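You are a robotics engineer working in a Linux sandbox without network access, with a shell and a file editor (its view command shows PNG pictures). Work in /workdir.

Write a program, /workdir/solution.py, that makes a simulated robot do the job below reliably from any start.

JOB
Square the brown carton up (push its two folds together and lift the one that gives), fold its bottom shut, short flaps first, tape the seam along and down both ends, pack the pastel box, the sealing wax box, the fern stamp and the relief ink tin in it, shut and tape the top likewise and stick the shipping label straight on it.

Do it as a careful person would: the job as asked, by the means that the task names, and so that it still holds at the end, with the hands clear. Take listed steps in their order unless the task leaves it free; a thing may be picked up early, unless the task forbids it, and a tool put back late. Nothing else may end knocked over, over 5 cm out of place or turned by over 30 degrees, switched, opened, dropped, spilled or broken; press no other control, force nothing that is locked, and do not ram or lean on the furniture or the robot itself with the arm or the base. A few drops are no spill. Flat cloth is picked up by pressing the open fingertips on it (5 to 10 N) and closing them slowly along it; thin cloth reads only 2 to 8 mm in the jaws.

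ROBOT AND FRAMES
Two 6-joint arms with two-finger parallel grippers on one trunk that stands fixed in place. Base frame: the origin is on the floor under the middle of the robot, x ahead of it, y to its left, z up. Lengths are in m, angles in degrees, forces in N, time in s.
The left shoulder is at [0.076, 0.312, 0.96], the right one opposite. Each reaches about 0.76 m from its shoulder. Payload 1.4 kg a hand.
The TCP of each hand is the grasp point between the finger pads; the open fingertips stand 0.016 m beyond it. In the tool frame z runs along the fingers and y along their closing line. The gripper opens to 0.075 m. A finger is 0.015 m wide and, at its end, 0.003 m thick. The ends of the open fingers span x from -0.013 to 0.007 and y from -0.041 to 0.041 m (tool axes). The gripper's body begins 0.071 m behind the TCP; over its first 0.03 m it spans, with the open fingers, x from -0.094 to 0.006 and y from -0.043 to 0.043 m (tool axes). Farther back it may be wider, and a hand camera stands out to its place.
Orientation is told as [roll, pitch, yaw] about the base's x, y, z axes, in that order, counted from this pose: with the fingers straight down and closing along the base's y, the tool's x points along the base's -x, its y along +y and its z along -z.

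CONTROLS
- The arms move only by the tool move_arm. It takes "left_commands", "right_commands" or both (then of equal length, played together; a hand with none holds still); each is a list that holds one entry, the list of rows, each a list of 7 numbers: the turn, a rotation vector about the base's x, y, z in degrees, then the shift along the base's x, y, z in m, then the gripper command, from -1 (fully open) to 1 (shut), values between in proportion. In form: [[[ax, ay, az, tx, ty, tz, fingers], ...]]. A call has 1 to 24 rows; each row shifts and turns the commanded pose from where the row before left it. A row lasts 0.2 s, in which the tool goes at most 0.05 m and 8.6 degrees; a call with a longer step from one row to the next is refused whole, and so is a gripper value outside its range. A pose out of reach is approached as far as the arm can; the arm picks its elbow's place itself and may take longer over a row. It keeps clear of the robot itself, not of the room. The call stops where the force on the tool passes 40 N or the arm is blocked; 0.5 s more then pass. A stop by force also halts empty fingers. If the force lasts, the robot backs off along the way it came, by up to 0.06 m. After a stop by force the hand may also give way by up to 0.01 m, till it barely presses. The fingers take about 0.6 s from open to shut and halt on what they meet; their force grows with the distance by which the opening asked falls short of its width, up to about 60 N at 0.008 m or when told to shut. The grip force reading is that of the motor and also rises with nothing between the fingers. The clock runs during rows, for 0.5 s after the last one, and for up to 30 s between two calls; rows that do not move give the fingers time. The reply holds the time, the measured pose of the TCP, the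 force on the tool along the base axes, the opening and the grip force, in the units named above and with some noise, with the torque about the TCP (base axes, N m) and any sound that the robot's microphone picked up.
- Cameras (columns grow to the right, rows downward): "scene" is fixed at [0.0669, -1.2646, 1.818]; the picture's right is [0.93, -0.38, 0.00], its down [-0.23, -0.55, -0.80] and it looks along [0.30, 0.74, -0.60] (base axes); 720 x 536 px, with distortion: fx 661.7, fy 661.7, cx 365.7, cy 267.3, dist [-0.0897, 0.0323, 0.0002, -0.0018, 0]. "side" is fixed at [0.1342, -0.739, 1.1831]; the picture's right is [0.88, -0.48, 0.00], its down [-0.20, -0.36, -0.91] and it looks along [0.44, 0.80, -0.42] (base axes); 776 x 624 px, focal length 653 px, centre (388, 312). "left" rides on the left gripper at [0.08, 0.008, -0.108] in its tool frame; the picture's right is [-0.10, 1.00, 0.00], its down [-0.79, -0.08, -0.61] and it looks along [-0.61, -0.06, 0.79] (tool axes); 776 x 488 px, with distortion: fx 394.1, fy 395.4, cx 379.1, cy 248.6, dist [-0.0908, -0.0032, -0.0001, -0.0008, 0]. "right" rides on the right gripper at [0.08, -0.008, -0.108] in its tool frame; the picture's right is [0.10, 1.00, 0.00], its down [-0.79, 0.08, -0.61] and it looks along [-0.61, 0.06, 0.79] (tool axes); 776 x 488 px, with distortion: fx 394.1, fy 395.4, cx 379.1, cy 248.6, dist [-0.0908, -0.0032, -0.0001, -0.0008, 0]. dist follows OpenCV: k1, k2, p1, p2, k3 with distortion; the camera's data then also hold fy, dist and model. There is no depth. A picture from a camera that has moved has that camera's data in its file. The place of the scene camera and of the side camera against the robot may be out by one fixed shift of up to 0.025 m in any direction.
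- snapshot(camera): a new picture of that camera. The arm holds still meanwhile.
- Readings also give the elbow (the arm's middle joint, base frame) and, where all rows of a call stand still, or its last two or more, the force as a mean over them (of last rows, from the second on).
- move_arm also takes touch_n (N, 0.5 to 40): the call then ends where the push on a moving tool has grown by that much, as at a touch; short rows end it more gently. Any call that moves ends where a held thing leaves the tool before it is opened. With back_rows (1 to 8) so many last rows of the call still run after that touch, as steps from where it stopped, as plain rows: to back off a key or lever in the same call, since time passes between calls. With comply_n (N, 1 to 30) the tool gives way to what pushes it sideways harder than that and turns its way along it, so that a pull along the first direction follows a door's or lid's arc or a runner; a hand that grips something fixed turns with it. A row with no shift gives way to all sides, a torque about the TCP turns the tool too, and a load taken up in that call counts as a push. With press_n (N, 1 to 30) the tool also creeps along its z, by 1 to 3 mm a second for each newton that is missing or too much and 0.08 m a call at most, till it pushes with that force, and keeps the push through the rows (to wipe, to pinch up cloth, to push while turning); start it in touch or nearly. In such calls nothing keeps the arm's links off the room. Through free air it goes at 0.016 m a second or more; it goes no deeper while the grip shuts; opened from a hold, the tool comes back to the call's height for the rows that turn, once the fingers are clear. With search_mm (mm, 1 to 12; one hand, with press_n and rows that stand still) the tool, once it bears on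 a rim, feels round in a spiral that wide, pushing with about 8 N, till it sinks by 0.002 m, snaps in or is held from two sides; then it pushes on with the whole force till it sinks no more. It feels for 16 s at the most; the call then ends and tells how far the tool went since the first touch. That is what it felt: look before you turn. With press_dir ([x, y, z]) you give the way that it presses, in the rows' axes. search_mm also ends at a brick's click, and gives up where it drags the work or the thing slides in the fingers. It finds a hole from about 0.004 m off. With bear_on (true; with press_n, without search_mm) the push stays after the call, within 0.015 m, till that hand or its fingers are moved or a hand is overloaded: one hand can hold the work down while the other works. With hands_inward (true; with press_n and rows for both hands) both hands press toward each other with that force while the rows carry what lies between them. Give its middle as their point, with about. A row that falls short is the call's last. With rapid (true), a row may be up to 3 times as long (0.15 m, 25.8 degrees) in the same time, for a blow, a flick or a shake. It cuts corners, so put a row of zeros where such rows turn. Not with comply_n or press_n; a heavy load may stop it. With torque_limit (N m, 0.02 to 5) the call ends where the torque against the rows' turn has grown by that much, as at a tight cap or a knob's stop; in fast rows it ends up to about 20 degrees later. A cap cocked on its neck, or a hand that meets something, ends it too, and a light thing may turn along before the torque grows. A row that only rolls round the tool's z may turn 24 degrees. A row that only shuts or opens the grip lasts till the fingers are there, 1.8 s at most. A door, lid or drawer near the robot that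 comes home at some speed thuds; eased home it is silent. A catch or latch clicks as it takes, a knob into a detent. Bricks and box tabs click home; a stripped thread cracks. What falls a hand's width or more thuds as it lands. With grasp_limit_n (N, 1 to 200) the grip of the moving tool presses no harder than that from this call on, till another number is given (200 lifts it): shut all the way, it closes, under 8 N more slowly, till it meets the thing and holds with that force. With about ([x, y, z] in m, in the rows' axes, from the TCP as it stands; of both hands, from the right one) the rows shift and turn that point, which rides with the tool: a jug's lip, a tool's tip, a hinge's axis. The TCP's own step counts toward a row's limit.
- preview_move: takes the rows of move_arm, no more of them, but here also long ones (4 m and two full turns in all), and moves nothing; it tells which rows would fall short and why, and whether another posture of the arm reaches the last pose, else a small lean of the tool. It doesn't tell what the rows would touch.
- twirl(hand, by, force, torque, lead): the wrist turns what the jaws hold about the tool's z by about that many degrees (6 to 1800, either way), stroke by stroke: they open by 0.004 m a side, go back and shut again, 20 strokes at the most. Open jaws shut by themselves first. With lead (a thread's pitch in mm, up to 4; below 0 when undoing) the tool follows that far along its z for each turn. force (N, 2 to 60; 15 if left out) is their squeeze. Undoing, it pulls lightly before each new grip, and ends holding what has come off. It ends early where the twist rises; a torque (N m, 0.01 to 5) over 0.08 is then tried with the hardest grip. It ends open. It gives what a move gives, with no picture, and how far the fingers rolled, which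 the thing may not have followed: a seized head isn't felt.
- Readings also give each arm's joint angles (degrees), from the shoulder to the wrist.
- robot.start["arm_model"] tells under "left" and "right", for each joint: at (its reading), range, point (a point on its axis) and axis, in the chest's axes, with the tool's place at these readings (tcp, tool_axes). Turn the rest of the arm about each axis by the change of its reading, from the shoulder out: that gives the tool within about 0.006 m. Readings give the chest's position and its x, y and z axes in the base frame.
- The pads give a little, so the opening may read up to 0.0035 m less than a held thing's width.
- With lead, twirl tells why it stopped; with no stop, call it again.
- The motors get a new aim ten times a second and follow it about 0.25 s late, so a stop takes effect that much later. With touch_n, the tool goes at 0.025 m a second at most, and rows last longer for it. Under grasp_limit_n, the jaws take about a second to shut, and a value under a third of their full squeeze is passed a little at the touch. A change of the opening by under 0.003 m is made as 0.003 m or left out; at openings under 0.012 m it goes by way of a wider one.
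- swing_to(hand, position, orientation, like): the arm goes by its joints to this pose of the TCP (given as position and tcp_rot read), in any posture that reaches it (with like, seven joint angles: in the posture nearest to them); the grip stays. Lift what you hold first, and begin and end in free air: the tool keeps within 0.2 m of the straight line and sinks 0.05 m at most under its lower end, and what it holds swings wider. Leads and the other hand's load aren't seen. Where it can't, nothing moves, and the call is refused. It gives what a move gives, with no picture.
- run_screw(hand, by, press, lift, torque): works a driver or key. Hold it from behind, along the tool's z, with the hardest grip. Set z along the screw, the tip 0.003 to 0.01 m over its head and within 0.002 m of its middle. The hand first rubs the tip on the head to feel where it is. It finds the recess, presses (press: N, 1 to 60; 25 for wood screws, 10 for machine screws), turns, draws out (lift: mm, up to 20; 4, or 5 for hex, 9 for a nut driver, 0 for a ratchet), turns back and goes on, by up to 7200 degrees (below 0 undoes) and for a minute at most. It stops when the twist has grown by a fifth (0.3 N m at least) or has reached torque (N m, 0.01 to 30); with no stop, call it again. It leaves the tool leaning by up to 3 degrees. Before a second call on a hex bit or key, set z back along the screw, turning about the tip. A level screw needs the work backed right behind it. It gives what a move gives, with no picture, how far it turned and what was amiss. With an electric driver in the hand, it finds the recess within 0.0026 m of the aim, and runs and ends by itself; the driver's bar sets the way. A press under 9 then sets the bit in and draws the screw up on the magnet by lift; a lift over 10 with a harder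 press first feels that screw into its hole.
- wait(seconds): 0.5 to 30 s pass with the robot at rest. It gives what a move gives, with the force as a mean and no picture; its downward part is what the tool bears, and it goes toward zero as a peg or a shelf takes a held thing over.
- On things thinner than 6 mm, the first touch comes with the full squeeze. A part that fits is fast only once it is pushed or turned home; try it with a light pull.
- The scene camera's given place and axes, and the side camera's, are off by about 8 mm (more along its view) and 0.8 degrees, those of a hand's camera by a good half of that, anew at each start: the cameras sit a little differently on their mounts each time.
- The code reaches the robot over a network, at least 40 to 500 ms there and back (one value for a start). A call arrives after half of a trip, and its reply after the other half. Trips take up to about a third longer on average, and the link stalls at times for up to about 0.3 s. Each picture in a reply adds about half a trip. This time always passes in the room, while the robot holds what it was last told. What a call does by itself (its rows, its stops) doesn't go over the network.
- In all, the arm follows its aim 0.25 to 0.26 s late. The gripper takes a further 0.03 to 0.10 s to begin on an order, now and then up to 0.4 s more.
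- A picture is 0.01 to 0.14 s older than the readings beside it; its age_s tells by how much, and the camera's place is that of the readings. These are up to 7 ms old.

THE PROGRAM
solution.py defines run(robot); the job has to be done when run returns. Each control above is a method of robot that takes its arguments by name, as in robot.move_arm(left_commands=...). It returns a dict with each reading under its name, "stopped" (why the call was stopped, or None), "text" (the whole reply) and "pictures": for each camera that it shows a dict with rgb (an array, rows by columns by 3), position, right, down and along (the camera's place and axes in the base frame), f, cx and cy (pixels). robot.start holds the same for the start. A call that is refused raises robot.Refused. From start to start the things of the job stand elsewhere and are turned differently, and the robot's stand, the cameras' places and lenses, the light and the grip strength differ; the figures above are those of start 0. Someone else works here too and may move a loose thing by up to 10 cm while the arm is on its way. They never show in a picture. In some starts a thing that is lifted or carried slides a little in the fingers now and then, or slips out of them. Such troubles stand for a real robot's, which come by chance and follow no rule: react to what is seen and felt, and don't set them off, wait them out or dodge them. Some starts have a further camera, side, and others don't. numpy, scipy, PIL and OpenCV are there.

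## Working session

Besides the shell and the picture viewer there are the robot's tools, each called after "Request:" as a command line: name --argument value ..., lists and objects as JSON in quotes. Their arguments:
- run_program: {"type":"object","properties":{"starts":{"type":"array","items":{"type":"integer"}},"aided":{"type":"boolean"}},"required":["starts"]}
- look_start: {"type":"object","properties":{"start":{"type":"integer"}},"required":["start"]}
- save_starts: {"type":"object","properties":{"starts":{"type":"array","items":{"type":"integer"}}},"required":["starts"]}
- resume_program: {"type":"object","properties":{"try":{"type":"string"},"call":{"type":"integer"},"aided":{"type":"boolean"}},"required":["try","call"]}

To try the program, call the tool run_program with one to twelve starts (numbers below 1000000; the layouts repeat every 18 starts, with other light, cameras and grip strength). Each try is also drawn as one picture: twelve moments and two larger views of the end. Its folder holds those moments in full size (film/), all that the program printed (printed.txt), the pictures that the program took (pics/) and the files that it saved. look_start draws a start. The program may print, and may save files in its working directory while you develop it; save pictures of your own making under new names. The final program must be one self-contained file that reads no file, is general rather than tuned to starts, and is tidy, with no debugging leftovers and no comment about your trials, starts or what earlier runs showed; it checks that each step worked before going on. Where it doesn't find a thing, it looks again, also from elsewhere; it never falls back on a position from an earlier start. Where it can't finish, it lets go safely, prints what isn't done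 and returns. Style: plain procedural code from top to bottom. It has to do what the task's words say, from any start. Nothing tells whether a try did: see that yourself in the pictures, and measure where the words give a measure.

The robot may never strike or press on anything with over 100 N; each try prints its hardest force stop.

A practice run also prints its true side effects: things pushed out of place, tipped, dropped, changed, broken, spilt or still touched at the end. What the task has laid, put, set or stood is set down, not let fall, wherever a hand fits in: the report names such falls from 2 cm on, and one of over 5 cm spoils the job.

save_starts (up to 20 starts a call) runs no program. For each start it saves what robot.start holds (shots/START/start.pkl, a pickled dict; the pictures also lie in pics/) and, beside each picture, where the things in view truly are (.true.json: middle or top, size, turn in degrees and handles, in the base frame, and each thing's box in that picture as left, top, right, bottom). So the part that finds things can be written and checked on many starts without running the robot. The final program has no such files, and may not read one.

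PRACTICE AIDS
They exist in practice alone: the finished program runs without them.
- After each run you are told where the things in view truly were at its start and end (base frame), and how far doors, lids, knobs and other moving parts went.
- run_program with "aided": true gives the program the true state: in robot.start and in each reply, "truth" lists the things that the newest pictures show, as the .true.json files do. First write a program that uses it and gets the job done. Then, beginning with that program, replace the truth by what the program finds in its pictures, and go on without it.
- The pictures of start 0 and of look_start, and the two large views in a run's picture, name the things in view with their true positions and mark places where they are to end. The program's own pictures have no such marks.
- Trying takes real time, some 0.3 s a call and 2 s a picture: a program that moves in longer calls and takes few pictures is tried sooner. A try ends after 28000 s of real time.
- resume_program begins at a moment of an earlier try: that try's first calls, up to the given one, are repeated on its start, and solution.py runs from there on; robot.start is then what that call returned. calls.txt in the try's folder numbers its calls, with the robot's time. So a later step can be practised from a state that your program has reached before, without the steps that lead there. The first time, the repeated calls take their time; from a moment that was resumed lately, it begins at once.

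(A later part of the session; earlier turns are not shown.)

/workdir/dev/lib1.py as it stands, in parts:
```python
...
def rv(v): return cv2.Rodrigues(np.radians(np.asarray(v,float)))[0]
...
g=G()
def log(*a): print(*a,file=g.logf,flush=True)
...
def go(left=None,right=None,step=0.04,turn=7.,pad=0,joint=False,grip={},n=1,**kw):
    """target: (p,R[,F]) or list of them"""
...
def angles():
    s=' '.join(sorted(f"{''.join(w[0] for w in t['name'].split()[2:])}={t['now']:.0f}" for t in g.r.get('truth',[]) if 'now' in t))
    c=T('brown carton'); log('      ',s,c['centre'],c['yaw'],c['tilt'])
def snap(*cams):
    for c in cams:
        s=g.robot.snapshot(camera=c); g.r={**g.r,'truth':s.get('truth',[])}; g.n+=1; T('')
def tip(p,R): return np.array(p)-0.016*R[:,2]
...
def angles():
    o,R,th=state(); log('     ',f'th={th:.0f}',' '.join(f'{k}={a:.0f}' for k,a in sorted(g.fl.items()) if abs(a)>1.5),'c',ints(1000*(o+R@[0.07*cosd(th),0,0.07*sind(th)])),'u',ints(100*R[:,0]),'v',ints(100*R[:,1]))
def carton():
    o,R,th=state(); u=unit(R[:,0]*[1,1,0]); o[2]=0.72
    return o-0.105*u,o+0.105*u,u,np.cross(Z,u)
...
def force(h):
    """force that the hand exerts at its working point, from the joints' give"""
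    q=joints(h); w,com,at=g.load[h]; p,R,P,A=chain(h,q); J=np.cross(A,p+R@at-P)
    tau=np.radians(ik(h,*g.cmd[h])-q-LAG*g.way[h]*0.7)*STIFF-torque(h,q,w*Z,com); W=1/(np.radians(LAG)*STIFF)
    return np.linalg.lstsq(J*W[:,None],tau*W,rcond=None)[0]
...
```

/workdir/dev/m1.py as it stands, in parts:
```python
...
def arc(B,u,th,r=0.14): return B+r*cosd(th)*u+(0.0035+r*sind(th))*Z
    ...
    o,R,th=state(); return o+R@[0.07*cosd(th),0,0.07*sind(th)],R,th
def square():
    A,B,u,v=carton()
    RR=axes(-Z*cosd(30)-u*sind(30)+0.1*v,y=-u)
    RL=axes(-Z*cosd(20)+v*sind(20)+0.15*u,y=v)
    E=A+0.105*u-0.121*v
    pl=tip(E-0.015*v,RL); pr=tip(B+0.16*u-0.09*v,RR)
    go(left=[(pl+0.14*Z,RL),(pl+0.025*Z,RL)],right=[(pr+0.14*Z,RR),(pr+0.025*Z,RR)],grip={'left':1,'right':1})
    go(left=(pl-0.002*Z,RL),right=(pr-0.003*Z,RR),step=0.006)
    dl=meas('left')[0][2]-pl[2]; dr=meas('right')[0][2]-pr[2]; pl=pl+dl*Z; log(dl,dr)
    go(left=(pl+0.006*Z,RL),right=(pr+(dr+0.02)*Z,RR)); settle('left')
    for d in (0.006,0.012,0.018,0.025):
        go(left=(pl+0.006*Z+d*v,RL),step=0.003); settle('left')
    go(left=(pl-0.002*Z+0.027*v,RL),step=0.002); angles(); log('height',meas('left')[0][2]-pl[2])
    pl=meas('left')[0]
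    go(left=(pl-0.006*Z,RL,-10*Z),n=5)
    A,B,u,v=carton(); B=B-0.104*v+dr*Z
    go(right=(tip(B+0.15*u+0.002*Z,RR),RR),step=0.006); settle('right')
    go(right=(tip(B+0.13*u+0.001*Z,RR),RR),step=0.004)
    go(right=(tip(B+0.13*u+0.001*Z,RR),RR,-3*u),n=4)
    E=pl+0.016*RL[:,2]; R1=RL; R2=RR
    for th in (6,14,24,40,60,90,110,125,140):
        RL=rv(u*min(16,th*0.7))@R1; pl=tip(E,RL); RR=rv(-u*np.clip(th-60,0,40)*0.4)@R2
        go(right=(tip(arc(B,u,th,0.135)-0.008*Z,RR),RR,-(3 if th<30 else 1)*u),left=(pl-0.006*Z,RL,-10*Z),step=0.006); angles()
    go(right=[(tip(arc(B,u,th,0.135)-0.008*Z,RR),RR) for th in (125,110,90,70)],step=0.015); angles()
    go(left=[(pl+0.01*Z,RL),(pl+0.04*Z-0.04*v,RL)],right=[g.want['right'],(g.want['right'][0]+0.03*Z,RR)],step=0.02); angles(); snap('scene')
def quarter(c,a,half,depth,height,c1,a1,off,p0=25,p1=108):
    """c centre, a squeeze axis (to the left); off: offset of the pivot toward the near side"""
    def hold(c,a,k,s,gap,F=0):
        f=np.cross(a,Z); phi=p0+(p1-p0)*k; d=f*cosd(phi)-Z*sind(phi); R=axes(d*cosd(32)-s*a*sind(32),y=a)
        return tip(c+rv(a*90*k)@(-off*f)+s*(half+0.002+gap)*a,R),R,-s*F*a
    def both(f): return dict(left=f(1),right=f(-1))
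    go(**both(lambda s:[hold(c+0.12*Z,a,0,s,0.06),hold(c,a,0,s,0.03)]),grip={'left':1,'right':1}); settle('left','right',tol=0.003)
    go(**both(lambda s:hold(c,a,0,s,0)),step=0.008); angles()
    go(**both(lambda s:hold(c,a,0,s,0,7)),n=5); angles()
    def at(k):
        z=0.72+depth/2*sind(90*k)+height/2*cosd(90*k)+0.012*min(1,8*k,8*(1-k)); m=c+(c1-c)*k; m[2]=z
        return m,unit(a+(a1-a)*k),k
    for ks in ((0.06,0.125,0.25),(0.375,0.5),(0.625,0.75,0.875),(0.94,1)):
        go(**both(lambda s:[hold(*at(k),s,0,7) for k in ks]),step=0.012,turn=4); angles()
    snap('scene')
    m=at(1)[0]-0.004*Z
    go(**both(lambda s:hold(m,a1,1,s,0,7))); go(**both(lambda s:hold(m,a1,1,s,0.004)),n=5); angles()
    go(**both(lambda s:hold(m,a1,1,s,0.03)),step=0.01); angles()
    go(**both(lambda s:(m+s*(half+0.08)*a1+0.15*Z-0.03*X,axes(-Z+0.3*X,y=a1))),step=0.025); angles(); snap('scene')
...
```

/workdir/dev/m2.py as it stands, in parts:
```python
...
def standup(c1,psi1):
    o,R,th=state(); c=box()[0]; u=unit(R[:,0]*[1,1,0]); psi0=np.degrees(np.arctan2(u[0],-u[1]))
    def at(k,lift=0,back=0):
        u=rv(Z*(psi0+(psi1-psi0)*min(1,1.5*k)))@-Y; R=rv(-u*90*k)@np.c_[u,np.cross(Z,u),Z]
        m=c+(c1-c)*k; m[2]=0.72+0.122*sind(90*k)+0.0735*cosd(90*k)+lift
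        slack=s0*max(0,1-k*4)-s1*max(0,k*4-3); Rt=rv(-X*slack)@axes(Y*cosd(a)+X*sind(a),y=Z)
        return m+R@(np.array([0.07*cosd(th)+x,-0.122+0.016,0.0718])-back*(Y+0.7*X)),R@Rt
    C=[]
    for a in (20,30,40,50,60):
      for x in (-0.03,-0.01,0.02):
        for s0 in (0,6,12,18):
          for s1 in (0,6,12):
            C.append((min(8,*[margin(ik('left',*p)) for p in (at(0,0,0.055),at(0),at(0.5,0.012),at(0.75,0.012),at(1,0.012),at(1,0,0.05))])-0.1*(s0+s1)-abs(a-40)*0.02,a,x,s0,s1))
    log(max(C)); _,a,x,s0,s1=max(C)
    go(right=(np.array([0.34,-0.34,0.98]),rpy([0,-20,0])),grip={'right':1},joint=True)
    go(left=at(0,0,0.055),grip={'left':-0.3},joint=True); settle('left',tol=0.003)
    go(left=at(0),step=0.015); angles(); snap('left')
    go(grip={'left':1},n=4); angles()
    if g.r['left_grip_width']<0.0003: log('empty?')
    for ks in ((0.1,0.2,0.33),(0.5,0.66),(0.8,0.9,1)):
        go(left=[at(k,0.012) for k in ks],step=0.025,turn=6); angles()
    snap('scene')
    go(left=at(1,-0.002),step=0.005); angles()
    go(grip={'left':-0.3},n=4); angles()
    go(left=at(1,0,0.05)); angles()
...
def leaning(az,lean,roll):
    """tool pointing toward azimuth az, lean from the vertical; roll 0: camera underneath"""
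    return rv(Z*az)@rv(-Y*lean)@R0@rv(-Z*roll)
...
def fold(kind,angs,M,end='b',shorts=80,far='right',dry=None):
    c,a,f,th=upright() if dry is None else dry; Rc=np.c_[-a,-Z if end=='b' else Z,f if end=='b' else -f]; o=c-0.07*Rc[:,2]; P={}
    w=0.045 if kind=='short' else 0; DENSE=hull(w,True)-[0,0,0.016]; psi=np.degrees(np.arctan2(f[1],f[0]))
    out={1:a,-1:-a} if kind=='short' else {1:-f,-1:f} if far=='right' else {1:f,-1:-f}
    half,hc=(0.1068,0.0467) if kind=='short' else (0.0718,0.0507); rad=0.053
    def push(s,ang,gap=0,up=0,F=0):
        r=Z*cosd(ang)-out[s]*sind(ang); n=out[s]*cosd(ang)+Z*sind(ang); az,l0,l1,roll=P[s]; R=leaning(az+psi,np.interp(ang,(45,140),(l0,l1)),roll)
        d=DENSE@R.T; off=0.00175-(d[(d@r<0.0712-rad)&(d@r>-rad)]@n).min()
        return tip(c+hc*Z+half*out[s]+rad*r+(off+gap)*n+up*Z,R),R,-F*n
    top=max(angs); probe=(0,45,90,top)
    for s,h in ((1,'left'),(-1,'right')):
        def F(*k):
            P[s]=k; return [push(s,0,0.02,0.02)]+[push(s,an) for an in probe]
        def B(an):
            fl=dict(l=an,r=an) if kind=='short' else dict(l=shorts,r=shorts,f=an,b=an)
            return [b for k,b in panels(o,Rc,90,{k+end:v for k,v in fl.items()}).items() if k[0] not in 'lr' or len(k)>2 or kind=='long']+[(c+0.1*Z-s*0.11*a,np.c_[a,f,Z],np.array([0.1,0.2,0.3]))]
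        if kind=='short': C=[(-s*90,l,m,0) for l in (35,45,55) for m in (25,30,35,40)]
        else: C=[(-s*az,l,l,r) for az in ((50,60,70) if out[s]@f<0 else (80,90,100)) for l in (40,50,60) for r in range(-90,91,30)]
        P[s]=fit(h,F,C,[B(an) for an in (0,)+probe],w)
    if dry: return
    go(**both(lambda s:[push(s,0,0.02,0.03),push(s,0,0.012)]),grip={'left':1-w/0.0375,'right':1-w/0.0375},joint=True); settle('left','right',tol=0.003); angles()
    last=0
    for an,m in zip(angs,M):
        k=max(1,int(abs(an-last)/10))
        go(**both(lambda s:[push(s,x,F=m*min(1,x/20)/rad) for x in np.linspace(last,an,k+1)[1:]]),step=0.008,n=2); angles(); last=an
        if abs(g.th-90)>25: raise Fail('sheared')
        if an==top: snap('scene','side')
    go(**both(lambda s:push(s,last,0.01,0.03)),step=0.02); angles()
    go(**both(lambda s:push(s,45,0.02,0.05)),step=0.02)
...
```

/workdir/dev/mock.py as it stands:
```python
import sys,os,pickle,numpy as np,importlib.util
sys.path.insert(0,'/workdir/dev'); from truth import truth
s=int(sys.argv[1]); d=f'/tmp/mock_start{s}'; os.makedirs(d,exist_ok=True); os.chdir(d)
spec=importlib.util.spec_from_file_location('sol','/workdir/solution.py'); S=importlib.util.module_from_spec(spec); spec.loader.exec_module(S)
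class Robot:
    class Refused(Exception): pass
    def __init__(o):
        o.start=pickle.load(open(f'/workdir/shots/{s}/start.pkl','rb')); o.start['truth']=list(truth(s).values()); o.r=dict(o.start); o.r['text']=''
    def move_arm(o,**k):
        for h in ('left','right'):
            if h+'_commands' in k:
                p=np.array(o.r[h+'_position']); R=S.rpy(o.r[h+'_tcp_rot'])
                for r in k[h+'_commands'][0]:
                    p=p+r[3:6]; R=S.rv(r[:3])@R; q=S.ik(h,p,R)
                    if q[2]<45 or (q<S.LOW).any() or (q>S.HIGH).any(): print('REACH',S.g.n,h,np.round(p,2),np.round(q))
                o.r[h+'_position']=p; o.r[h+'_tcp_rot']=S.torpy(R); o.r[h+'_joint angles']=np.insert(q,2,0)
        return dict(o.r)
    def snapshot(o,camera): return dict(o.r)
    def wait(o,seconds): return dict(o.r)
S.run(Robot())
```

Request:
resume_program --try "017_start0" --call 27 --aided true

```text
start 0: the program ran to its end; ended at 87 s after 16 calls; force stops 0; side effects: order carton left bottom is still touched; order carton right bottom is still touched; picture: runs/022_start0/film.png
truly, at the start (base frame, m): brown carton middle [0.54, -0.063, 0.722], turned -111.0 degrees; pastel box middle [0.405, 0.252, 0.731], turned -26.0 degrees; brown carton inside top [0.498, -0.047, 0.793], turned -111.0 degrees; sealing wax box middle [0.414, 0.148, 0.73], turned -4.0 degrees; fern stamp middle [0.572, 0.229, 0.732], turned -149.0 degrees; relief ink tin middle [0.535, 0.124, 0.737], turned 62.0 degrees; shipping label middle [0.703, 0.185, 0.795], turned -78.0 degrees; brown carton back bottom flap middle [0.409, -0.163, 0.731], turned to 0.0 degrees (shut 90.0, open 0.0); brown carton front bottom flap middle [0.459,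 -0.032, 0.722], turned to 0.0 degrees (shut 90.0, open 0.0); brown carton right bottom flap middle [0.4, -0.197, 0.724], turned to -0.0 degrees (shut 90.0, open 0.0); brown carton left bottom flap middle [0.476, -0.001, 0.728], turned to 0.0 degrees (shut 90.0, open 0.0); brown carton back wall middle [0.489, -0.194, 0.731], turned to 178.0 degrees (shut 90.0, open 0.0); brown carton right wall middle [0.477, -0.227, 0.724], turned to 2.0 degrees (shut 90.0, open 0.0); brown carton left wall middle [0.553, -0.031, 0.728], turned to 2.0 degrees (shut 90.0, open 0.0); brown carton back top flap middle [0.57, -0.225, 0.731], turned to 0.0 degrees (shut 90.0, open 0.0); brown carton right top flap middle [0.554, -0.256, 0.724], turned to -0.0 degrees (shut 90.0, open 0.0)
truly, at the end (base frame, m): brown carton middle [0.422, -0.054, 0.841], turned -60.0 degrees; pastel box middle [0.405, 0.252, 0.731], turned -26.0 degrees; brown carton inside top [0.484, -0.019, 0.886], turned -60.0 degrees; sealing wax box middle [0.414, 0.148, 0.73], turned -4.0 degrees; brown carton left bottom flap middle [0.441, 0.038, 0.924], turned to 4.4 degrees (shut 90.0, open 0.0); brown carton right bottom flap middle [0.546, -0.142, 0.924], turned to 4.8 degrees (shut 90.0, open 0.0); brown carton left wall middle [0.441, 0.041, 0.841], turned to 61.1 degrees (shut 90.0, open 0.0); brown carton front bottom flap middle [0.422, -0.054, 0.928], turned to 0.3 degrees (shut 90.0, open 0.0); brown carton right wall middle [0.546, -0.145, 0.841], turned to 61.1 degrees (shut 90.0, open 0.0); brown carton back bottom flap middle [0.565, -0.05, 0.928], turned to 0.2 degrees (shut 90.0, open 0.0); brown carton back wall middle [0.565, -0.05, 0.841], turned to 118.9 degrees (shut 90.0, open 0.0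); brown carton left top flap middle [0.441, 0.041, 0.759], turned to 0.0 degrees (shut 90.0, open 0.0); brown carton right top flap middle [0.546, -0.145, 0.759], turned to -0.0 degrees (shut 90.0, open 0.0); brown carton front top flap middle [0.422, -0.054, 0.755], turned to 0.9 degrees (shut 90.0, open 0.0); brown carton back top flap middle [0.565, -0.05, 0.755], turned to 0.1 degrees (shut 90.0, open 0.0); red tape gun middle [0.587, -0.409, 0.749], turned 7.0 degrees
truly, parts that move: brown carton back bottom flap turns from 90 (shut) to 0 (open) degrees: 0 at the start, -6.9 to 5.7 on the way, 0.2 at the end; brown carton front bottom flap turns from 90 (shut) to 0 (open) degrees: 0 at the start, -0.1 to 0.7 on the way, 0.3 at the end; brown carton right bottom flap turns from 90 (shut) to 0 (open) degrees: -0 at the start, -0 to 4.8 on the way, 4.8 at the end; brown carton left bottom flap turns from 90 (shut) to 0 (open) degrees: 0 at the start, 0 to 4.4 on the way, 4.4 at the end; brown carton back wall turns from 90 (shut) to 0 (open) degrees: 178 at the start, 97.1 to 178 on the way, 118.9 at the end; brown carton right wall turns from 90 (shut) to 0 (open) degrees: 2 at the start, 2 to 82.9 on the way, 61.1 at the end; brown carton left wall turns from 90 (shut) to 0 (open) degrees: 2 at the start, 2 to 82.9 on the way, 61.1 at the end; brown carton back top flap turns from 90 (shut) to 0 (open) degrees: 0 at the start, 0 to 0.1 on the way, 0.1 at the end
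```

```bash
cd /workdir; r=$(ls -d runs/* | tail -1); echo $r; cat $r/log.txt | sed -E 's/ v [-0-9,]+//' | tail -n +18; dev/pics $r 0.62 3 6
```

```text
runs/022_start0
t78.3 L 533,-46,945 e1,-1,-1/1 F-1,1,0 w49.1
      th=75  c 483,-61,841 u 3,-100,0
t79.9 L 533,-8,996 e-2,2,-2/0 F-1,1,1 w49.1
      th=75  c 481,-58,841 u 4,-100,0
  fit left 12 13 (-90, 55, 25, 0)
  fit right 5 13 (90, 45, 25, 0)
   WARN ('right', array([  2.,  39.,  56.,  87.,  44., -92.]))
t84.3 L 476,82,949 e1,2,-1/0 F0,-1,-1 w45.1 R 486,-196,952 e-1,0,0/0 F0,0,1 w45.1
      th=75  c 481,-58,841 u 4,-100,0
t86.2 L 471,50,950 e-5,-8,0/2 F0,-1,0 w45.1 R 482,-162,953 e-4,11,0/2 F0,1,1 w45.1
      th=61 lb=4 rb=5 c 494,-52,841 u 50,-87,0
FAIL sheared
```

View /workdir/view/b.jpg

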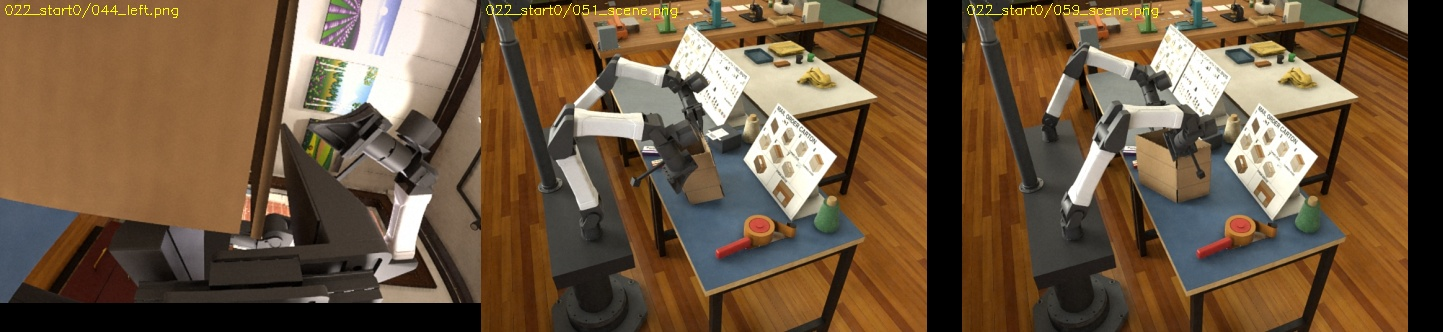

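```bash
cd /workdir; cat > dev/e15.py <<'E'
def main():
    A,B,u,v=carton(); RL=leaning(-45,15,0); 
    pl=A+0.04*u+0.012*Z; pr=B+0.06*u-0.03*v+0.012*Z
    def drag(R,F,d,n=3):
        for i in range(1,n+1):
            go(right=(tip(pr+d*i,R),R,-F*Z),step=0.004); log('     f',np.round(force('right'),1)); angles()
    go(left=[(tip(pl+0.12*Z,RL),RL),(tip(pl+0.01*Z,RL),RL)],grip={'left':1},joint=True); go(left=(tip(pl,RL),RL,-20*Z),n=5)
    for R in (leaning(20,5,0),leaning(20,40,0)):
        go(right=[(tip(pr+0.06*Z,R),R),(tip(pr+0.01*Z,R),R)],grip={'right':1},joint=True); go(right=(tip(pr,R),R,-7*Z),n=5); log('     f',np.round(force('right'),1))
        drag(R,7,0.025*rv(Z*20)@Y)
        go(right=(g.want['right'][0]+0.03*Z,R))
    go(left=(tip(pl+0.05*Z,RL),RL)); R=leaning(20,15,0)
    go(right=[(tip(pr+0.04*Z,R),R),(tip(pr+0.01*Z,R),R)],joint=True); go(right=(tip(pr,R),R,-7*Z),n=5)
    drag(R,7,0.02*rv(Z*20)@Y)
    go(right=(g.want['right'][0]+0.05*Z,R))
E
cat dev/lib1.py dev/m2.py dev/e15.py > solution.py
```

```text
(no output)
```

Request:
run_program --starts '[0]' --aided true

```text
start 0: the program ran to its end; ended at 1 s after 1 calls; force stops 0; side effects: none; picture: runs/023_start0/film.png
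truly, at the start (base frame, m): brown carton middle [0.54, -0.063, 0.722], turned -111.0 degrees; pastel box middle [0.405, 0.252, 0.731], turned -26.0 degrees; brown carton inside top [0.498, -0.047, 0.793], turned -111.0 degrees; sealing wax box middle [0.414, 0.148, 0.73], turned -4.0 degrees; fern stamp middle [0.572, 0.229, 0.732], turned -149.0 degrees; relief ink tin middle [0.535, 0.124, 0.737], turned 62.0 degrees; shipping label middle [0.703, 0.185, 0.795], turned -78.0 degrees; brown carton back bottom flap middle [0.409, -0.163, 0.731], turned to 0.0 degrees (shut 90.0, open 0.0); brown carton front bottom flap middle [0.459, -0.032, 0.722], turned to 0.0 degrees (shut 90.0, open 0.0); brown carton right bottom flap middle [0.4, -0.197, 0.724], turned to -0.0 degrees (shut 90.0, open 0.0); brown carton left bottom flap middle [0.476, -0.001, 0.728], turned to 0.0 degrees (shut 90.0, open 0.0); brown carton back wall middle [0.489, -0.194, 0.731], turned to 178.0 degrees (shut 90.0, open 0.0); brown carton right wall middle [0.477, -0.227, 0.724], turned to 2.0 degrees (shut 90.0, open 0.0); brown carton left wall middle [0.553, -0.031, 0.728], turned to 2.0 degrees (shut 90.0, open 0.0); brown carton back top flap middle [0.57, -0.225, 0.731], turned to 0.0 degrees (shut 90.0, open 0.0); brown carton right top flap middle [0.554, -0.256, 0.724], turned to -0.0 degrees (shut 90.0, open 0.0)
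truly, at the end (base frame, m): brown carton middle [0.54, -0.063, 0.722], turned -111.0 degrees; pastel box middle [0.405, 0.252, 0.731], turned -26.0 degrees; brown carton inside top [0.498, -0.047, 0.793], turned -111.0 degrees; sealing wax box middle [0.414, 0.148, 0.73], turned -4.0 degrees; fern stamp middle [0.572, 0.229, 0.732], turned -149.0 degrees; relief ink tin middle [0.535, 0.124, 0.737], turned 62.0 degrees; shipping label middle [0.703, 0.185, 0.795], turned -78.0 degrees; brown carton back bottom flap middle [0.409, -0.163, 0.731], turned to 0.0 degrees (shut 90.0, open 0.0); brown carton front bottom flap middle [0.459, -0.032, 0.722], turned to 0.0 degrees (shut 90.0, open 0.0); brown carton right bottom flap middle [0.4, -0.197, 0.724], turned to -0.0 degrees (shut 90.0, open 0.0); brown carton left bottom flap middle [0.476, -0.001, 0.728], turned to 0.0 degrees (shut 90.0, open 0.0); brown carton back wall middle [0.489, -0.194, 0.731], turned to 178.0 degrees (shut 90.0, open 0.0); brown carton right wall middle [0.477, -0.227, 0.724], turned to 2.0 degrees (shut 90.0, open 0.0); brown carton left wall middle [0.553, -0.031, 0.728], turned to 2.0 degrees (shut 90.0, open 0.0); brown carton back top flap middle [0.57, -0.225, 0.731], turned to 0.0 degrees (shut 90.0, open 0.0); brown carton right top flap middle [0.554, -0.256, 0.724], turned to -0.0 degrees (shut 90.0, open 0.0)
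truly, parts that move: brown carton back bottom flap turns from 90 (shut) to 0 (open) degrees: 0 at the start, 0 to 0 on the way, 0 at the end; brown carton front bottom flap turns from 90 (shut) to 0 (open) degrees: 0 at the start, 0 to 0 on the way, 0 at the end; brown carton right bottom flap turns from 90 (shut) to 0 (open) degrees: -0 at the start, -0 to -0 on the way, -0 at the end; brown carton left bottom flap turns from 90 (shut) to 0 (open) degrees: 0 at the start, 0 to 0 on the way, 0 at the end; brown carton back wall turns from 90 (shut) to 0 (open) degrees: 178 at the start, 178 to 178 on the way, 178 at the end; brown carton right wall turns from 90 (shut) to 0 (open) degrees: 2 at the start, 2 to 2 on the way, 2 at the end; brown carton left wall turns from 90 (shut) to 0 (open) degrees: 2 at the start, 2 to 2 on the way, 2 at the end; brown carton back top flap turns from 90 (shut) to 0 (open) degrees: 0 at the start, 0 to 0 on the way, 0 at the end
```

```bash
cd /workdir; r=$(ls -d runs/* | tail -1); echo $r; cat $r/log.txt | sed -E 's/ v [-0-9,]+//'
```

```text
runs/023_start0
   WARN ('left', array([ 31.,  75.,  13.,  77.,  86., -13.]))
FAIL reach
```

```bash
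cd /workdir; sed -i 's/RL=leaning(-45,15,0)/RL=leaning(-35,35,0)/' dev/e15.py; cat dev/lib1.py dev/m2.py dev/e15.py > solution.py; python3 dev/mock.py 0; grep -E "WARN|FAIL" /tmp/mock_start0/log.txt
```

```text
(no output)
```

Request:
run_program --starts '[0]' --aided true

```text
start 0: the program ran to its end; ended at 9 s after 3 calls; force stops 0; side effects: order carton left is still touched; picture: runs/024_start0/film.png
truly, at the start (base frame, m): brown carton middle [0.54, -0.063, 0.722], turned -111.0 degrees; pastel box middle [0.405, 0.252, 0.731], turned -26.0 degrees; brown carton inside top [0.498, -0.047, 0.793], turned -111.0 degrees; sealing wax box middle [0.414, 0.148, 0.73], turned -4.0 degrees; fern stamp middle [0.572, 0.229, 0.732], turned -149.0 degrees; relief ink tin middle [0.535, 0.124, 0.737], turned 62.0 degrees; shipping label middle [0.703, 0.185, 0.795], turned -78.0 degrees; brown carton back bottom flap middle [0.409, -0.163, 0.731], turned to 0.0 degrees (shut 90.0, open 0.0); brown carton front bottom flap middle [0.459, -0.032, 0.722], turned to 0.0 degrees (shut 90.0, open 0.0); brown carton right bottom flap middle [0.4, -0.197, 0.724], turned to -0.0 degrees (shut 90.0, open 0.0); brown carton left bottom flap middle [0.476, -0.001, 0.728], turned to 0.0 degrees (shut 90.0, open 0.0); brown carton back wall middle [0.489, -0.194, 0.731], turned to 178.0 degrees (shut 90.0, open 0.0); brown carton right wall middle [0.477, -0.227, 0.724], turned to 2.0 degrees (shut 90.0, open 0.0); brown carton left wall middle [0.553, -0.031, 0.728], turned to 2.0 degrees (shut 90.0, open 0.0); brown carton back top flap middle [0.57, -0.225, 0.731], turned to 0.0 degrees (shut 90.0, open 0.0); brown carton right top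 flap middle [0.554, -0.256, 0.724], turned to -0.0 degrees (shut 90.0, open 0.0)
truly, at the end (base frame, m): brown carton middle [0.541, -0.064, 0.722], turned -112.0 degrees; pastel box middle [0.405, 0.252, 0.731], turned -26.0 degrees; brown carton inside top [0.5, -0.048, 0.793], turned -112.0 degrees; sealing wax box middle [0.414, 0.148, 0.73], turned -4.0 degrees; fern stamp middle [0.572, 0.229, 0.732], turned -149.0 degrees; relief ink tin middle [0.535, 0.124, 0.737], turned 62.0 degrees; shipping label middle [0.703, 0.185, 0.795], turned -78.0 degrees; brown carton left wall middle [0.554, -0.032, 0.728], turned to 2.0 degrees (shut 90.0, open 0.0); brown carton left bottom flap middle [0.477, -0.001, 0.728], turned to 0.0 degrees (shut 90.0, open 0.0); brown carton front bottom flap middle [0.461, -0.032, 0.722], turned to 0.1 degrees (shut 90.0, open 0.0); brown carton left top flap middle [0.631, -0.062, 0.728], turned to 0.0 degrees (shut 90.0, open 0.0); brown carton front top flap middle [0.621, -0.096, 0.722], turned to 0.0 degrees (shut 90.0, open 0.0); brown carton back wall middle [0.49, -0.194, 0.731], turned to 178.0 degrees (shut 90.0, open 0.0); brown carton back bottom flap middle [0.409, -0.163, 0.731], turned to 0.0 degrees (shut 90.0, open 0.0); brown carton back top flap middle [0.57, -0.226, 0.731], turned to 0.0 degrees (shut 90.0, open 0.0); brown carton right wall middle [0.477, -0.227, 0.724], turned to 2.0 degrees (shut 90.0, open 0.0)
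truly, parts that move: brown carton back bottom flap turns from 90 (shut) to 0 (open) degrees: 0 at the start, 0 to 0 on the way, 0 at the end; brown carton front bottom flap turns from 90 (shut) to 0 (open) degrees: 0 at the start, 0 to 0.1 on the way, 0.1 at the end; brown carton right bottom flap turns from 90 (shut) to 0 (open) degrees: -0 at the start, -0 to -0 on the way, -0 at the end; brown carton left bottom flap turns from 90 (shut) to 0 (open) degrees: 0 at the start, 0 to 0 on the way, 0 at the end; brown carton back wall turns from 90 (shut) to 0 (open) degrees: 178 at the start, 178 to 178 on the way, 178 at the end; brown carton right wall turns from 90 (shut) to 0 (open) degrees: 2 at the start, 2 to 2 on the way, 2 at the end; brown carton left wall turns from 90 (shut) to 0 (open) degrees: 2 at the start, 2 to 2 on the way, 2 at the end; brown carton back top flap turns from 90 (shut) to 0 (open) degrees: 0 at the start, 0 to 0 on the way, 0 at the end
```

```bash
cd /workdir; r=$(ls -d runs/* | tail -1); echo $r; cat $r/log.txt | sed -E 's/ v [-0-9,]+//'
```

```text
runs/024_start0
t5.3 L 554,1,756 e-2,-2,0/0 F0,0,-1
   TEXT ['stopped in row 5 (left hand): the arm was blocked (hand on something outside); the commanded pose is now the measured one']
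t7.8 L 554,0,753 e-2,-3,8/0 F-1,1,2
FAIL stopped in row 5 (left hand): the arm was blocked (hand on something outside); the commanded pose is now the measured one
```

```bash
cd /workdir; sed -i 's/RL,-20\*Z/RL,-13*Z/; s/-7\*Z/-6*Z/g; s/drag(R,7/drag(R,6/g' dev/e15.py; cat dev/lib1.py dev/m2.py dev/e15.py > solution.py
```

```text
(no output)
```

Request:
run_program --starts '[0]' --aided true

```text
start 0: the program ran to its end; ended at 48 s after 21 calls; force stops 0; side effects: none; picture: runs/025_start0/film.png
truly, at the start (base frame, m): brown carton middle [0.54, -0.063, 0.722], turned -111.0 degrees; pastel box middle [0.405, 0.252, 0.731], turned -26.0 degrees; brown carton inside top [0.498, -0.047, 0.793], turned -111.0 degrees; sealing wax box middle [0.414, 0.148, 0.73], turned -4.0 degrees; fern stamp middle [0.572, 0.229, 0.732], turned -149.0 degrees; relief ink tin middle [0.535, 0.124, 0.737], turned 62.0 degrees; shipping label middle [0.703, 0.185, 0.795], turned -78.0 degrees; brown carton back bottom flap middle [0.409, -0.163, 0.731], turned to 0.0 degrees (shut 90.0, open 0.0); brown carton front bottom flap middle [0.459, -0.032, 0.722], turned to 0.0 degrees (shut 90.0, open 0.0); brown carton right bottom flap middle [0.4, -0.197, 0.724], turned to -0.0 degrees (shut 90.0, open 0.0); brown carton left bottom flap middle [0.476, -0.001, 0.728], turned to 0.0 degrees (shut 90.0, open 0.0); brown carton back wall middle [0.489, -0.194, 0.731], turned to 178.0 degrees (shut 90.0, open 0.0); brown carton right wall middle [0.477, -0.227, 0.724], turned to 2.0 degrees (shut 90.0, open 0.0); brown carton left wall middle [0.553, -0.031, 0.728], turned to 2.0 degrees (shut 90.0, open 0.0); brown carton back top flap middle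 [0.57, -0.225, 0.731], turned to 0.0 degrees (shut 90.0, open 0.0); brown carton right top flap middle [0.554, -0.256, 0.724], turned to -0.0 degrees (shut 90.0, open 0.0)
truly, at the end (base frame, m): brown carton middle [0.55, -0.044, 0.722], turned -122.0 degrees; pastel box middle [0.405, 0.252, 0.731], turned -26.0 degrees; brown carton inside top [0.512, -0.021, 0.793], turned -122.0 degrees; sealing wax box middle [0.414, 0.148, 0.73], turned -4.0 degrees; fern stamp middle [0.572, 0.229, 0.732], turned -149.0 degrees; relief ink tin middle [0.535, 0.124, 0.737], turned 62.0 degrees; shipping label middle [0.703, 0.185, 0.795], turned -78.0 degrees; brown carton left wall middle [0.568, -0.014, 0.728], turned to 2.0 degrees (shut 90.0, open 0.0); brown carton left bottom flap middle [0.498, 0.029, 0.728], turned to 0.0 degrees (shut 90.0, open 0.0); brown carton back wall middle [0.476, -0.163, 0.731], turned to 178.0 degrees (shut 90.0, open 0.0); brown carton back bottom flap middle [0.403, -0.118, 0.73], turned to 0.4 degrees (shut 90.0, open 0.0); brown carton right bottom flap middle [0.388, -0.15, 0.724], turned to 0.0 degrees (shut 90.0, open 0.0); brown carton right wall middle [0.458, -0.193, 0.724], turned to 2.0 degrees (shut 90.0, open 0.0); brown carton front bottom flap middle [0.476, 0.001, 0.722], turned to 0.1 degrees (shut 90.0, open 0.0); brown carton left top flap middle [0.638, -0.058, 0.728], turned to 0.0 degrees (shut 90.0, open 0.0); brown carton front top flap middle [0.623, -0.089, 0.722], turned to 0.0 degrees (shut 90.0, open 0.0)
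truly, parts that move: brown carton back bottom flap turns from 90 (shut) to 0 (open) degrees: 0 at the start, 0 to 0.5 on the way, 0.4 at the end; brown carton front bottom flap turns from 90 (shut) to 0 (open) degrees: 0 at the start, 0 to 0.1 on the way, 0.1 at the end; brown carton right bottom flap turns from 90 (shut) to 0 (open) degrees: -0 at the start, -0.1 to -0 on the way, 0 at the end; brown carton left bottom flap turns from 90 (shut) to 0 (open) degrees: 0 at the start, 0 to 0 on the way, 0 at the end; brown carton back wall turns from 90 (shut) to 0 (open) degrees: 178 at the start, 178 to 178 on the way, 178 at the end; brown carton right wall turns from 90 (shut) to 0 (open) degrees: 2 at the start, 2 to 2 on the way, 2 at the end; brown carton left wall turns from 90 (shut) to 0 (open) degrees: 2 at the start, 2 to 2 on the way, 2 at the end; brown carton back top flap turns from 90 (shut) to 0 (open) degrees: 0 at the start, 0 to 0 on the way, 0 at the end
```

```bash
cd /workdir; r=$(ls -d runs/* | tail -1); echo $r; cat $r/log.txt | sed -E 's/ v [-0-9,]+//'
```

```text
runs/025_start0
t5.3 L 554,0,756 e-1,-2,1/0 F1,0,-1
t7.3 L 550,1,748 e-6,-1,3/1 F2,-1,-16
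t10.4 R 452,-208,759 e1,0,1/0 F0,0,-2
t12.4 R 446,-209,747 e-5,-2,-1/1 F1,0,-7
     f [ 0.5  0.2 -7.3]
t14.8 R 445,-205,747 e2,-21,-1/5 F-1,4,-5
     f [-0.7  3.7 -5.4]
      th=2  c 515,-129,726 u -36,-93,0
t17.2 R 439,-183,748 e5,-23,0/5 F-1,4,-5
     f [-1.2  4.1 -5. ]
      th=2  c 515,-129,726 u -36,-93,0
t19.6 R 431,-159,748 e6,-23,0/5 F-1,4,-6
     f [-1.4  4.  -5.6]
      th=2  c 514,-128,726 u -37,-93,0
t21.3 R 425,-139,777 e0,-2,-1/2 F0,1,0
t23.8 R 441,-211,751 e-2,-1,-3/0 F-1,0,1
t25.9 R 434,-213,741 e-9,-3,-3/2 F3,1,-10
     f [  3.3   1.2 -10.1]
t28.2 R 432,-204,742 e-3,-18,-3/5 F1,3,-7
     f [ 0.8  3.4 -7.3]
      th=2  c 514,-128,726 u -37,-93,0
t30.6 R 423,-181,741 e-3,-18,-3/4 F0,3,-7
     f [ 0.5  3.3 -7.1]
      th=2  c 514,-128,726 u -37,-93,0
t33.1 R 417,-164,741 e0,-24,-3/6 F0,4,-7
     f [ 0.2  4.4 -7.3]
      th=2  c 514,-128,726 u -37,-93,0
t34.5 R 419,-146,776 e2,-6,2/1 F0,1,0
t36.3 L 554,2,790 e-2,-1,-6/1 F-1,1,3
t38.3 R 449,-209,756 e0,-1,-2/0 F0,0,-2
t40.3 R 442,-210,744 e-7,-2,-4/2 F0,0,-6
t42.3 R 439,-202,744 e-2,-13,-3/3 F0,2,-5
     f [-0.4  2.2 -4.7]
      th=2  c 513,-124,727 u -37,-93,-3
t44.3 R 434,-186,744 e-1,-16,-3/3 F-1,3,-5
     f [-0.7  2.7 -4.6]
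      th=2  c 513,-114,727 u -43,-90,-3
t46.3 R 428,-168,744 e0,-16,-3/4 F-1,3,-4
     f [-0.9  2.7 -4.1]
      th=2  c 513,-104,727 u -50,-86,-3
t47.8 R 430,-156,797 e2,-5,-1/2 F0,1,1
```

```bash
cd /workdir; head -18 runs/022_start0/log.txt; dev/lg2 runs/017_start0/log.txt | grep -E "th=" | sed -n 2,14p | cut -c1-40 | tr '\n' '|'; sed -n 18,27p runs/017_start0/calls.txt | tr '\n' '|'
```

```text
resumed /workdir/runs/017_start0/hist.pkl 55.4 55.4
(np.float64(4.496099146739677), 60, -0.03, 12, 12)
t58.4 R 342,-341,982 e2,-1,2/1 F0,0,-2
t61.5 L 418,42,862 e-2,0,-3/0 F-1,1,0 w48.4
t62.8 L 420,43,864 e0,0,-1/0 F0,0,0 w48.4
t64.8 L 455,-15,866 e-1,0,0/0 F0,0,0 w48.4
      th=83  c 546,-74,793 u -38,-93,0 v 93,-38,0
t67.7 L 460,-19,884 e3,-5,19/5 F0,1,-3 w2.6
      th=80 bb=-7 ft=2 c 547,-77,794 u -39,-92,0 v 92,-39,-3
t69.9 L 466,-34,969 e-2,1,-3/0 F0,0,0 w2.6
      th=80 bb=-3 c 517,-63,841 u -24,-97,-2 v 85,-20,-48
t72.1 L 497,-44,1000 e-1,0,-3/0 F-1,2,1 w2.6
      th=80 bb=-3 c 487,-60,863 u -10,-99,-3 v 53,-3,-85
t73.9 L 538,-48,978 e7,-3,18/4 F-2,1,-1 w2.6
      th=78  c 494,-60,854 u -10,-99,0 v 24,-3,-97
t76.3 L 543,-50,971 e12,-5,25/6 F-2,1,-2 w2.6
      th=76 bb=6 c 496,-61,851 u -11,-99,1 v 18,-3,-98
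t78.3 L 533,-46,945 e1,-1,-1/1 F-1,1,0 w49.1
 th=6 [547 -069 724] u [-0.38 -0.92 0 ] | th=12 [547 -069 725] u [-0.38 -0.92 -0 | th=21 rb=2 [548 -069 725] u [-0.38 -0.9| th=35 rb=3 [547 -069 724] u [-0.38 -0.9| th=56 rb=6 [548 -069 724] u [-0.38 -0.9| th=86 rb=6 [548 -069 724] u [-0.38 -0.9| th=109 rb=6 [548 -069 724] u [-0.38 -0.| th=126 rb=6 [548 -069 724] u [-0.38 -0.| th=135 rb=4 [0.55 -066 724] u [-0.38 -0| th=83 [0.55 -066 724] u [-0.38 -0.93 0 | th=83 [0.55 -066 724] u [-0.38 -0.93 0 | th=71 lb=3 [583 -077 724] u [-0.6 -0.8 | th=93 lb=11 [577 -098 724] u [-0.52 -0.|18 32.3 s move_arm|19 34.1 s move_arm|20 36.5 s move_arm|21 39.2 s move_arm|22 42.6 s move_arm|23 45.2 s move_arm|24 47.3 s move_arm|25 49.6 s move_arm|26 53.4 s move_arm|27 55.4 s move_arm|
```

```bash
cd /workdir; python3 - <<'E'
s=open('dev/m1.py').read()
sq=s[s.index('def arc'):s.index('def box')]+s[s.index('def square'):s.index('def quarter')]
a=sq.index("    for th in (6,14")
sq=sq[:a]+'''    def C(th):
        R=rv(-u*np.clip(th-60,0,40)*0.4)@R2; return tip(arc(B,u,th,0.135)-np.interp(th,(120,150),(0.008,-0.002))*Z,R),R
    for ths in ((6,),(14,24),(40,60,80),(95,110,125)):
        RL=rv(u*min(16,ths[0]*0.7))@R1; pl=tip(E,RL)
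        go(right=[(*C(th),-(3 if th<30 else 1)*u) for th in ths],left=[(pl-0.006*Z,RL,-10*Z)]*len(ths),step=0.008); angles()
    go(left=[(pl+0.005*Z-0.005*v,RL),(pl+0.04*Z-0.07*v-0.05*u,RL)],step=0.02); angles()
    for th in (140,152):
        go(right=(*C(th),-2*Z),step=0.008); angles()
    go(right=[C(th) for th in (135,120,105,90,75)],step=0.015); angles()
    go(right=(g.want['right'][0]+0.04*Z,g.want['right'][1]),step=0.02); angles()
'''
s=open('dev/m2.py').read()
s=sq+s
s=s.replace("for a in (20,30,40,50,60):","for a in (20,30,40,50,60,68):").replace("for x in (-0.03,-0.01,0.02):","for x in (-0.04,-0.02,0.0):").replace("-0.1*(s0+s1)","-0.2*(s0+s1)")
s=s[:s.index('def main')]+'''def main():
    square()
    standup(np.array([0.458,-0.05,0]),-3)
    fold('short',(10,20,40,60,80,100,120,100,80,55,90,120,120,120,120,120,100,80,55,100,140,115,90,70),(.4,.45,.45,.45,.45,.45,.45,.25,.1,0,.3,.45,.45,.45,.45,.45,.25,.1,0,.3,.45,.25,.1,0))
    fold('long',(10,20,40,60,80,90,100,80,60,45),(.4,.45,.5,.5,.5,.5,.5,.25,.1,0))
    snap('scene')
'''
s=s.replace("if an==top: snap('scene','side')","if an==top: snap('side')").replace("; angles(); snap('left')","; angles()").replace("    snap('scene')\n    go(left=at(1,-0.002)","    go(left=at(1,-0.002)")
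open('dev/m2.py','w').write(s)
E
cat dev/lib1.py dev/m2.py > solution.py
```

```text
(no output)
```

Request:
run_program --starts '[0]' --aided true

```text
start 0: the program ran to its end; ended at 96 s after 49 calls; force stops 0; side effects: order carton left bottom is still touched; order carton front bottom is still touched; order carton back bottom is still touched; order carton right bottom is still touched; picture: runs/026_start0/film.png
truly, at the start (base frame, m): brown carton middle [0.54, -0.063, 0.722], turned -111.0 degrees; pastel box middle [0.405, 0.252, 0.731], turned -26.0 degrees; brown carton inside top [0.498, -0.047, 0.793], turned -111.0 degrees; sealing wax box middle [0.414, 0.148, 0.73], turned -4.0 degrees; fern stamp middle [0.572, 0.229, 0.732], turned -149.0 degrees; relief ink tin middle [0.535, 0.124, 0.737], turned 62.0 degrees; shipping label middle [0.703, 0.185, 0.795], turned -78.0 degrees; brown carton back bottom flap middle [0.409, -0.163, 0.731], turned to 0.0 degrees (shut 90.0, open 0.0); brown carton front bottom flap middle [0.459, -0.032, 0.722], turned to 0.0 degrees (shut 90.0, open 0.0); brown carton right bottom flap middle [0.4, -0.197, 0.724], turned to -0.0 degrees (shut 90.0, open 0.0); brown carton left bottom flap middle [0.476, -0.001, 0.728], turned to 0.0 degrees (shut 90.0, open 0.0); brown carton back wall middle [0.489, -0.194, 0.731], turned to 178.0 degrees (shut 90.0, open 0.0); brown carton right wall middle [0.477, -0.227, 0.724], turned to 2.0 degrees (shut 90.0, open 0.0); brown carton left wall middle [0.553, -0.031, 0.728], turned to 2.0 degrees (shut 90.0, open 0.0); brown carton back top flap middle [0.57, -0.225, 0.731], turned to 0.0 degrees (shut 90.0, open 0.0); brown carton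 right top flap middle [0.554, -0.256, 0.724], turned to -0.0 degrees (shut 90.0, open 0.0)
truly, at the end (base frame, m): brown carton middle [0.422, -0.041, 0.841], turned -52.0 degrees; pastel box middle [0.405, 0.252, 0.731], turned -26.0 degrees; brown carton inside top [0.478, 0.004, 0.886], turned -52.0 degrees; sealing wax box middle [0.414, 0.148, 0.73], turned -4.0 degrees; fern stamp middle [0.572, 0.229, 0.732], turned -149.0 degrees; relief ink tin middle [0.551, 0.148, 0.737], turned 62.0 degrees; shipping label middle [0.703, 0.185, 0.795], turned -78.0 degrees; brown carton left bottom flap middle [0.428, 0.04, 0.924], turned to 2.8 degrees (shut 90.0, open 0.0); brown carton front bottom flap middle [0.421, -0.041, 0.928], turned to -1.4 degrees (shut 90.0, open 0.0); brown carton right bottom flap middle [0.558, -0.126, 0.924], turned to 1.5 degrees (shut 90.0, open 0.0); brown carton left wall middle [0.428, 0.042, 0.841], turned to 49.5 degrees (shut 90.0, open 0.0); brown carton back bottom flap middle [0.565, -0.044, 0.928], turned to -1.3 degrees (shut 90.0, open 0.0); brown carton right wall middle [0.558, -0.127, 0.841], turned to 49.5 degrees (shut 90.0, open 0.0); brown carton back wall middle [0.564, -0.044, 0.841], turned to 130.5 degrees (shut 90.0, open 0.0); brown carton left top flap middle [0.428, 0.042, 0.759], turned to 0.0 degrees (shut 90.0, open 0.0); brown carton front top flap middle [0.422, -0.04, 0.755], turned to 1.2 degrees (shut 90.0, open 0.0)
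truly, parts that move: brown carton back bottom flap turns from 90 (shut) to 0 (open) degrees: 0 at the start, -4.2 to 4.4 on the way, -1.3 at the end; brown carton front bottom flap turns from 90 (shut) to 0 (open) degrees: 0 at the start, -1.4 to 0.3 on the way, -1.4 at the end; brown carton right bottom flap turns from 90 (shut) to 0 (open) degrees: -0 at the start, -0.1 to 5.7 on the way, 1.5 at the end; brown carton left bottom flap turns from 90 (shut) to 0 (open) degrees: 0 at the start, 0 to 5.6 on the way, 2.8 at the end; brown carton back wall turns from 90 (shut) to 0 (open) degrees: 178 at the start, 45 to 178 on the way, 130.5 at the end; brown carton right wall turns from 90 (shut) to 0 (open) degrees: 2 at the start, 2 to 135 on the way, 49.5 at the end; brown carton left wall turns from 90 (shut) to 0 (open) degrees: 2 at the start, 2 to 135 on the way, 49.5 at the end; brown carton back top flap turns from 90 (shut) to 0 (open) degrees: 0 at the start, -0.2 to 0 on the way, -0.2 at the end
```

```bash
cd /workdir; r=$(ls -d runs/* | tail -1); echo $r; cat $r/log.txt | sed -E 's/ v [-0-9,]+//; s/ w[0-9.]+//g; s/([LR]) [-0-9,]+ /\1 /g' | awk '/^t/{printf "\n%s",$0;next}{sub(/^ +/," ");printf "%s",$0}' | tail -n +15; dev/pics $r 0.62 3 6
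```

```text
runs/026_start0
t22.3 L e2,-2,1/0 F0,0,0
t23.6 L e-4,3,-3/1 F0,0,1
t24.8 L e1,0,0/0 F0,0,1
t26.4 L e-1,1,-1/1 F1,0,-1
t27.6 L e0,1,0/0 F0,0,0
t29.6 L e2,-1,6/1 F1,-1,-2 th=2  c 520,-133,726 u -39,-92,0height 0.0040999999999999925
t31.7 L e-3,-1,3/1 F2,-1,-13
t33.7 R e-3,1,-1/0 F0,0,-1
t35.0 R e0,1,-1/0 F0,0,0
t37.2 R e-2,-5,-1/1 F2,3,-4
t39.0 R e-2,-4,-1/1 F3,5,-4
t40.4 L e-3,-1,5/1 F2,-1,-12 R e0,-1,-1/1 F1,2,3 th=5  c 521,-133,730 u -39,-92,0
t42.7 L e-4,0,5/0 F2,-1,-12 R e-1,-2,-2/1 F1,3,2 th=22 rb=2 c 523,-129,750 u -38,-92,0
t47.1 L e-4,0,5/1 F5,-2,-16 R e-4,-3,-5/1 F1,1,1 th=77 rb=6 c 541,-84,792 u -38,-92,0
t51.2 L e-4,0,5/1 F5,-2,-16 R e-1,-3,-3/1 F1,2,-1 th=127 rb=6 c 564,-30,780 u -39,-92,0
t53.6 L e-1,0,-1/0 F1,0,-2 th=126 rb=4 c 566,-28,780 u -40,-92,0
t55.6 R e1,-4,-1/0 F0,2,-3 th=135 lb=3 rb=3 c 578,-13,773 u -43,-90,0
t57.4 R e5,0,18/2 F1,3,-7 th=135 lb=3 rb=3 c 589,3,773 u -45,-89,0
t61.4 R e0,1,0/0 F0,-1,1 th=88  c 573,-38,794 u -49,-87,0
t62.8 R e-2,-1,0/0 F0,0,1 th=88  c 573,-38,794 u -49,-87,0(4.0, 60, 0.0, 6, 12)
t66.1 R e-4,0,-4/1 F0,0,2
t69.3 L e1,0,0/1 F-1,1,0
t71.3 L e-1,0,-1/0 F0,0,0 th=88  c 573,-38,794 u -49,-87,0
t73.6 L e2,-2,12/4 F0,0,-3 th=86 bb=-4 c 574,-39,794 u -50,-87,0
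t75.8 L e0,1,-3/0 F0,-1,0 th=86 bb=-4 c 537,-37,842 u -28,-96,-2
t78.0 L e1,1,-1/0 F-1,0,0 th=85 bb=-3 c 499,-40,864 u -5,-100,-3
t79.8 L e7,-2,22/5 F-2,1,-1 th=80  c 497,-46,854 u -7,-100,0
t81.4 L e13,-5,28/7 F-2,1,-2 th=78 bb=4 c 501,-48,851 u -8,-100,1
t83.5 L e1,1,-3/1 F-1,1,0 th=78  c 480,-40,841 u -12,-99,0
t85.1 L e0,2,-1/0 F0,-1,0 th=79  c 478,-35,841 u -10,-100,0 fit left 10 13 (-90, 55, 25, 0) fit right 26 13 (90, 55, 25, 0)
t89.4 L e0,0,-1/0 F0,0,0 R e1,-2,-3/1 F0,0,0
t90.7 R e-3,1,-2/1 F0,0,1
t91.9 R e-2,0,0/1 F0,0,0 th=79  c 478,-36,841 u -10,-100,0
t93.6 L e-3,-7,-3/1 F-1,-1,1 R e-2,9,3/2 F0,1,1 th=65 lb=6 rb=6 c 495,-33,841 u 32,-95,0
t95.1 L e-12,-22,-1/4 F0,-1,1 R e-7,20,6/4 F0,2,0 th=50 lb=3 c 493,-42,841 u 62,-79,0FAIL sheared
```

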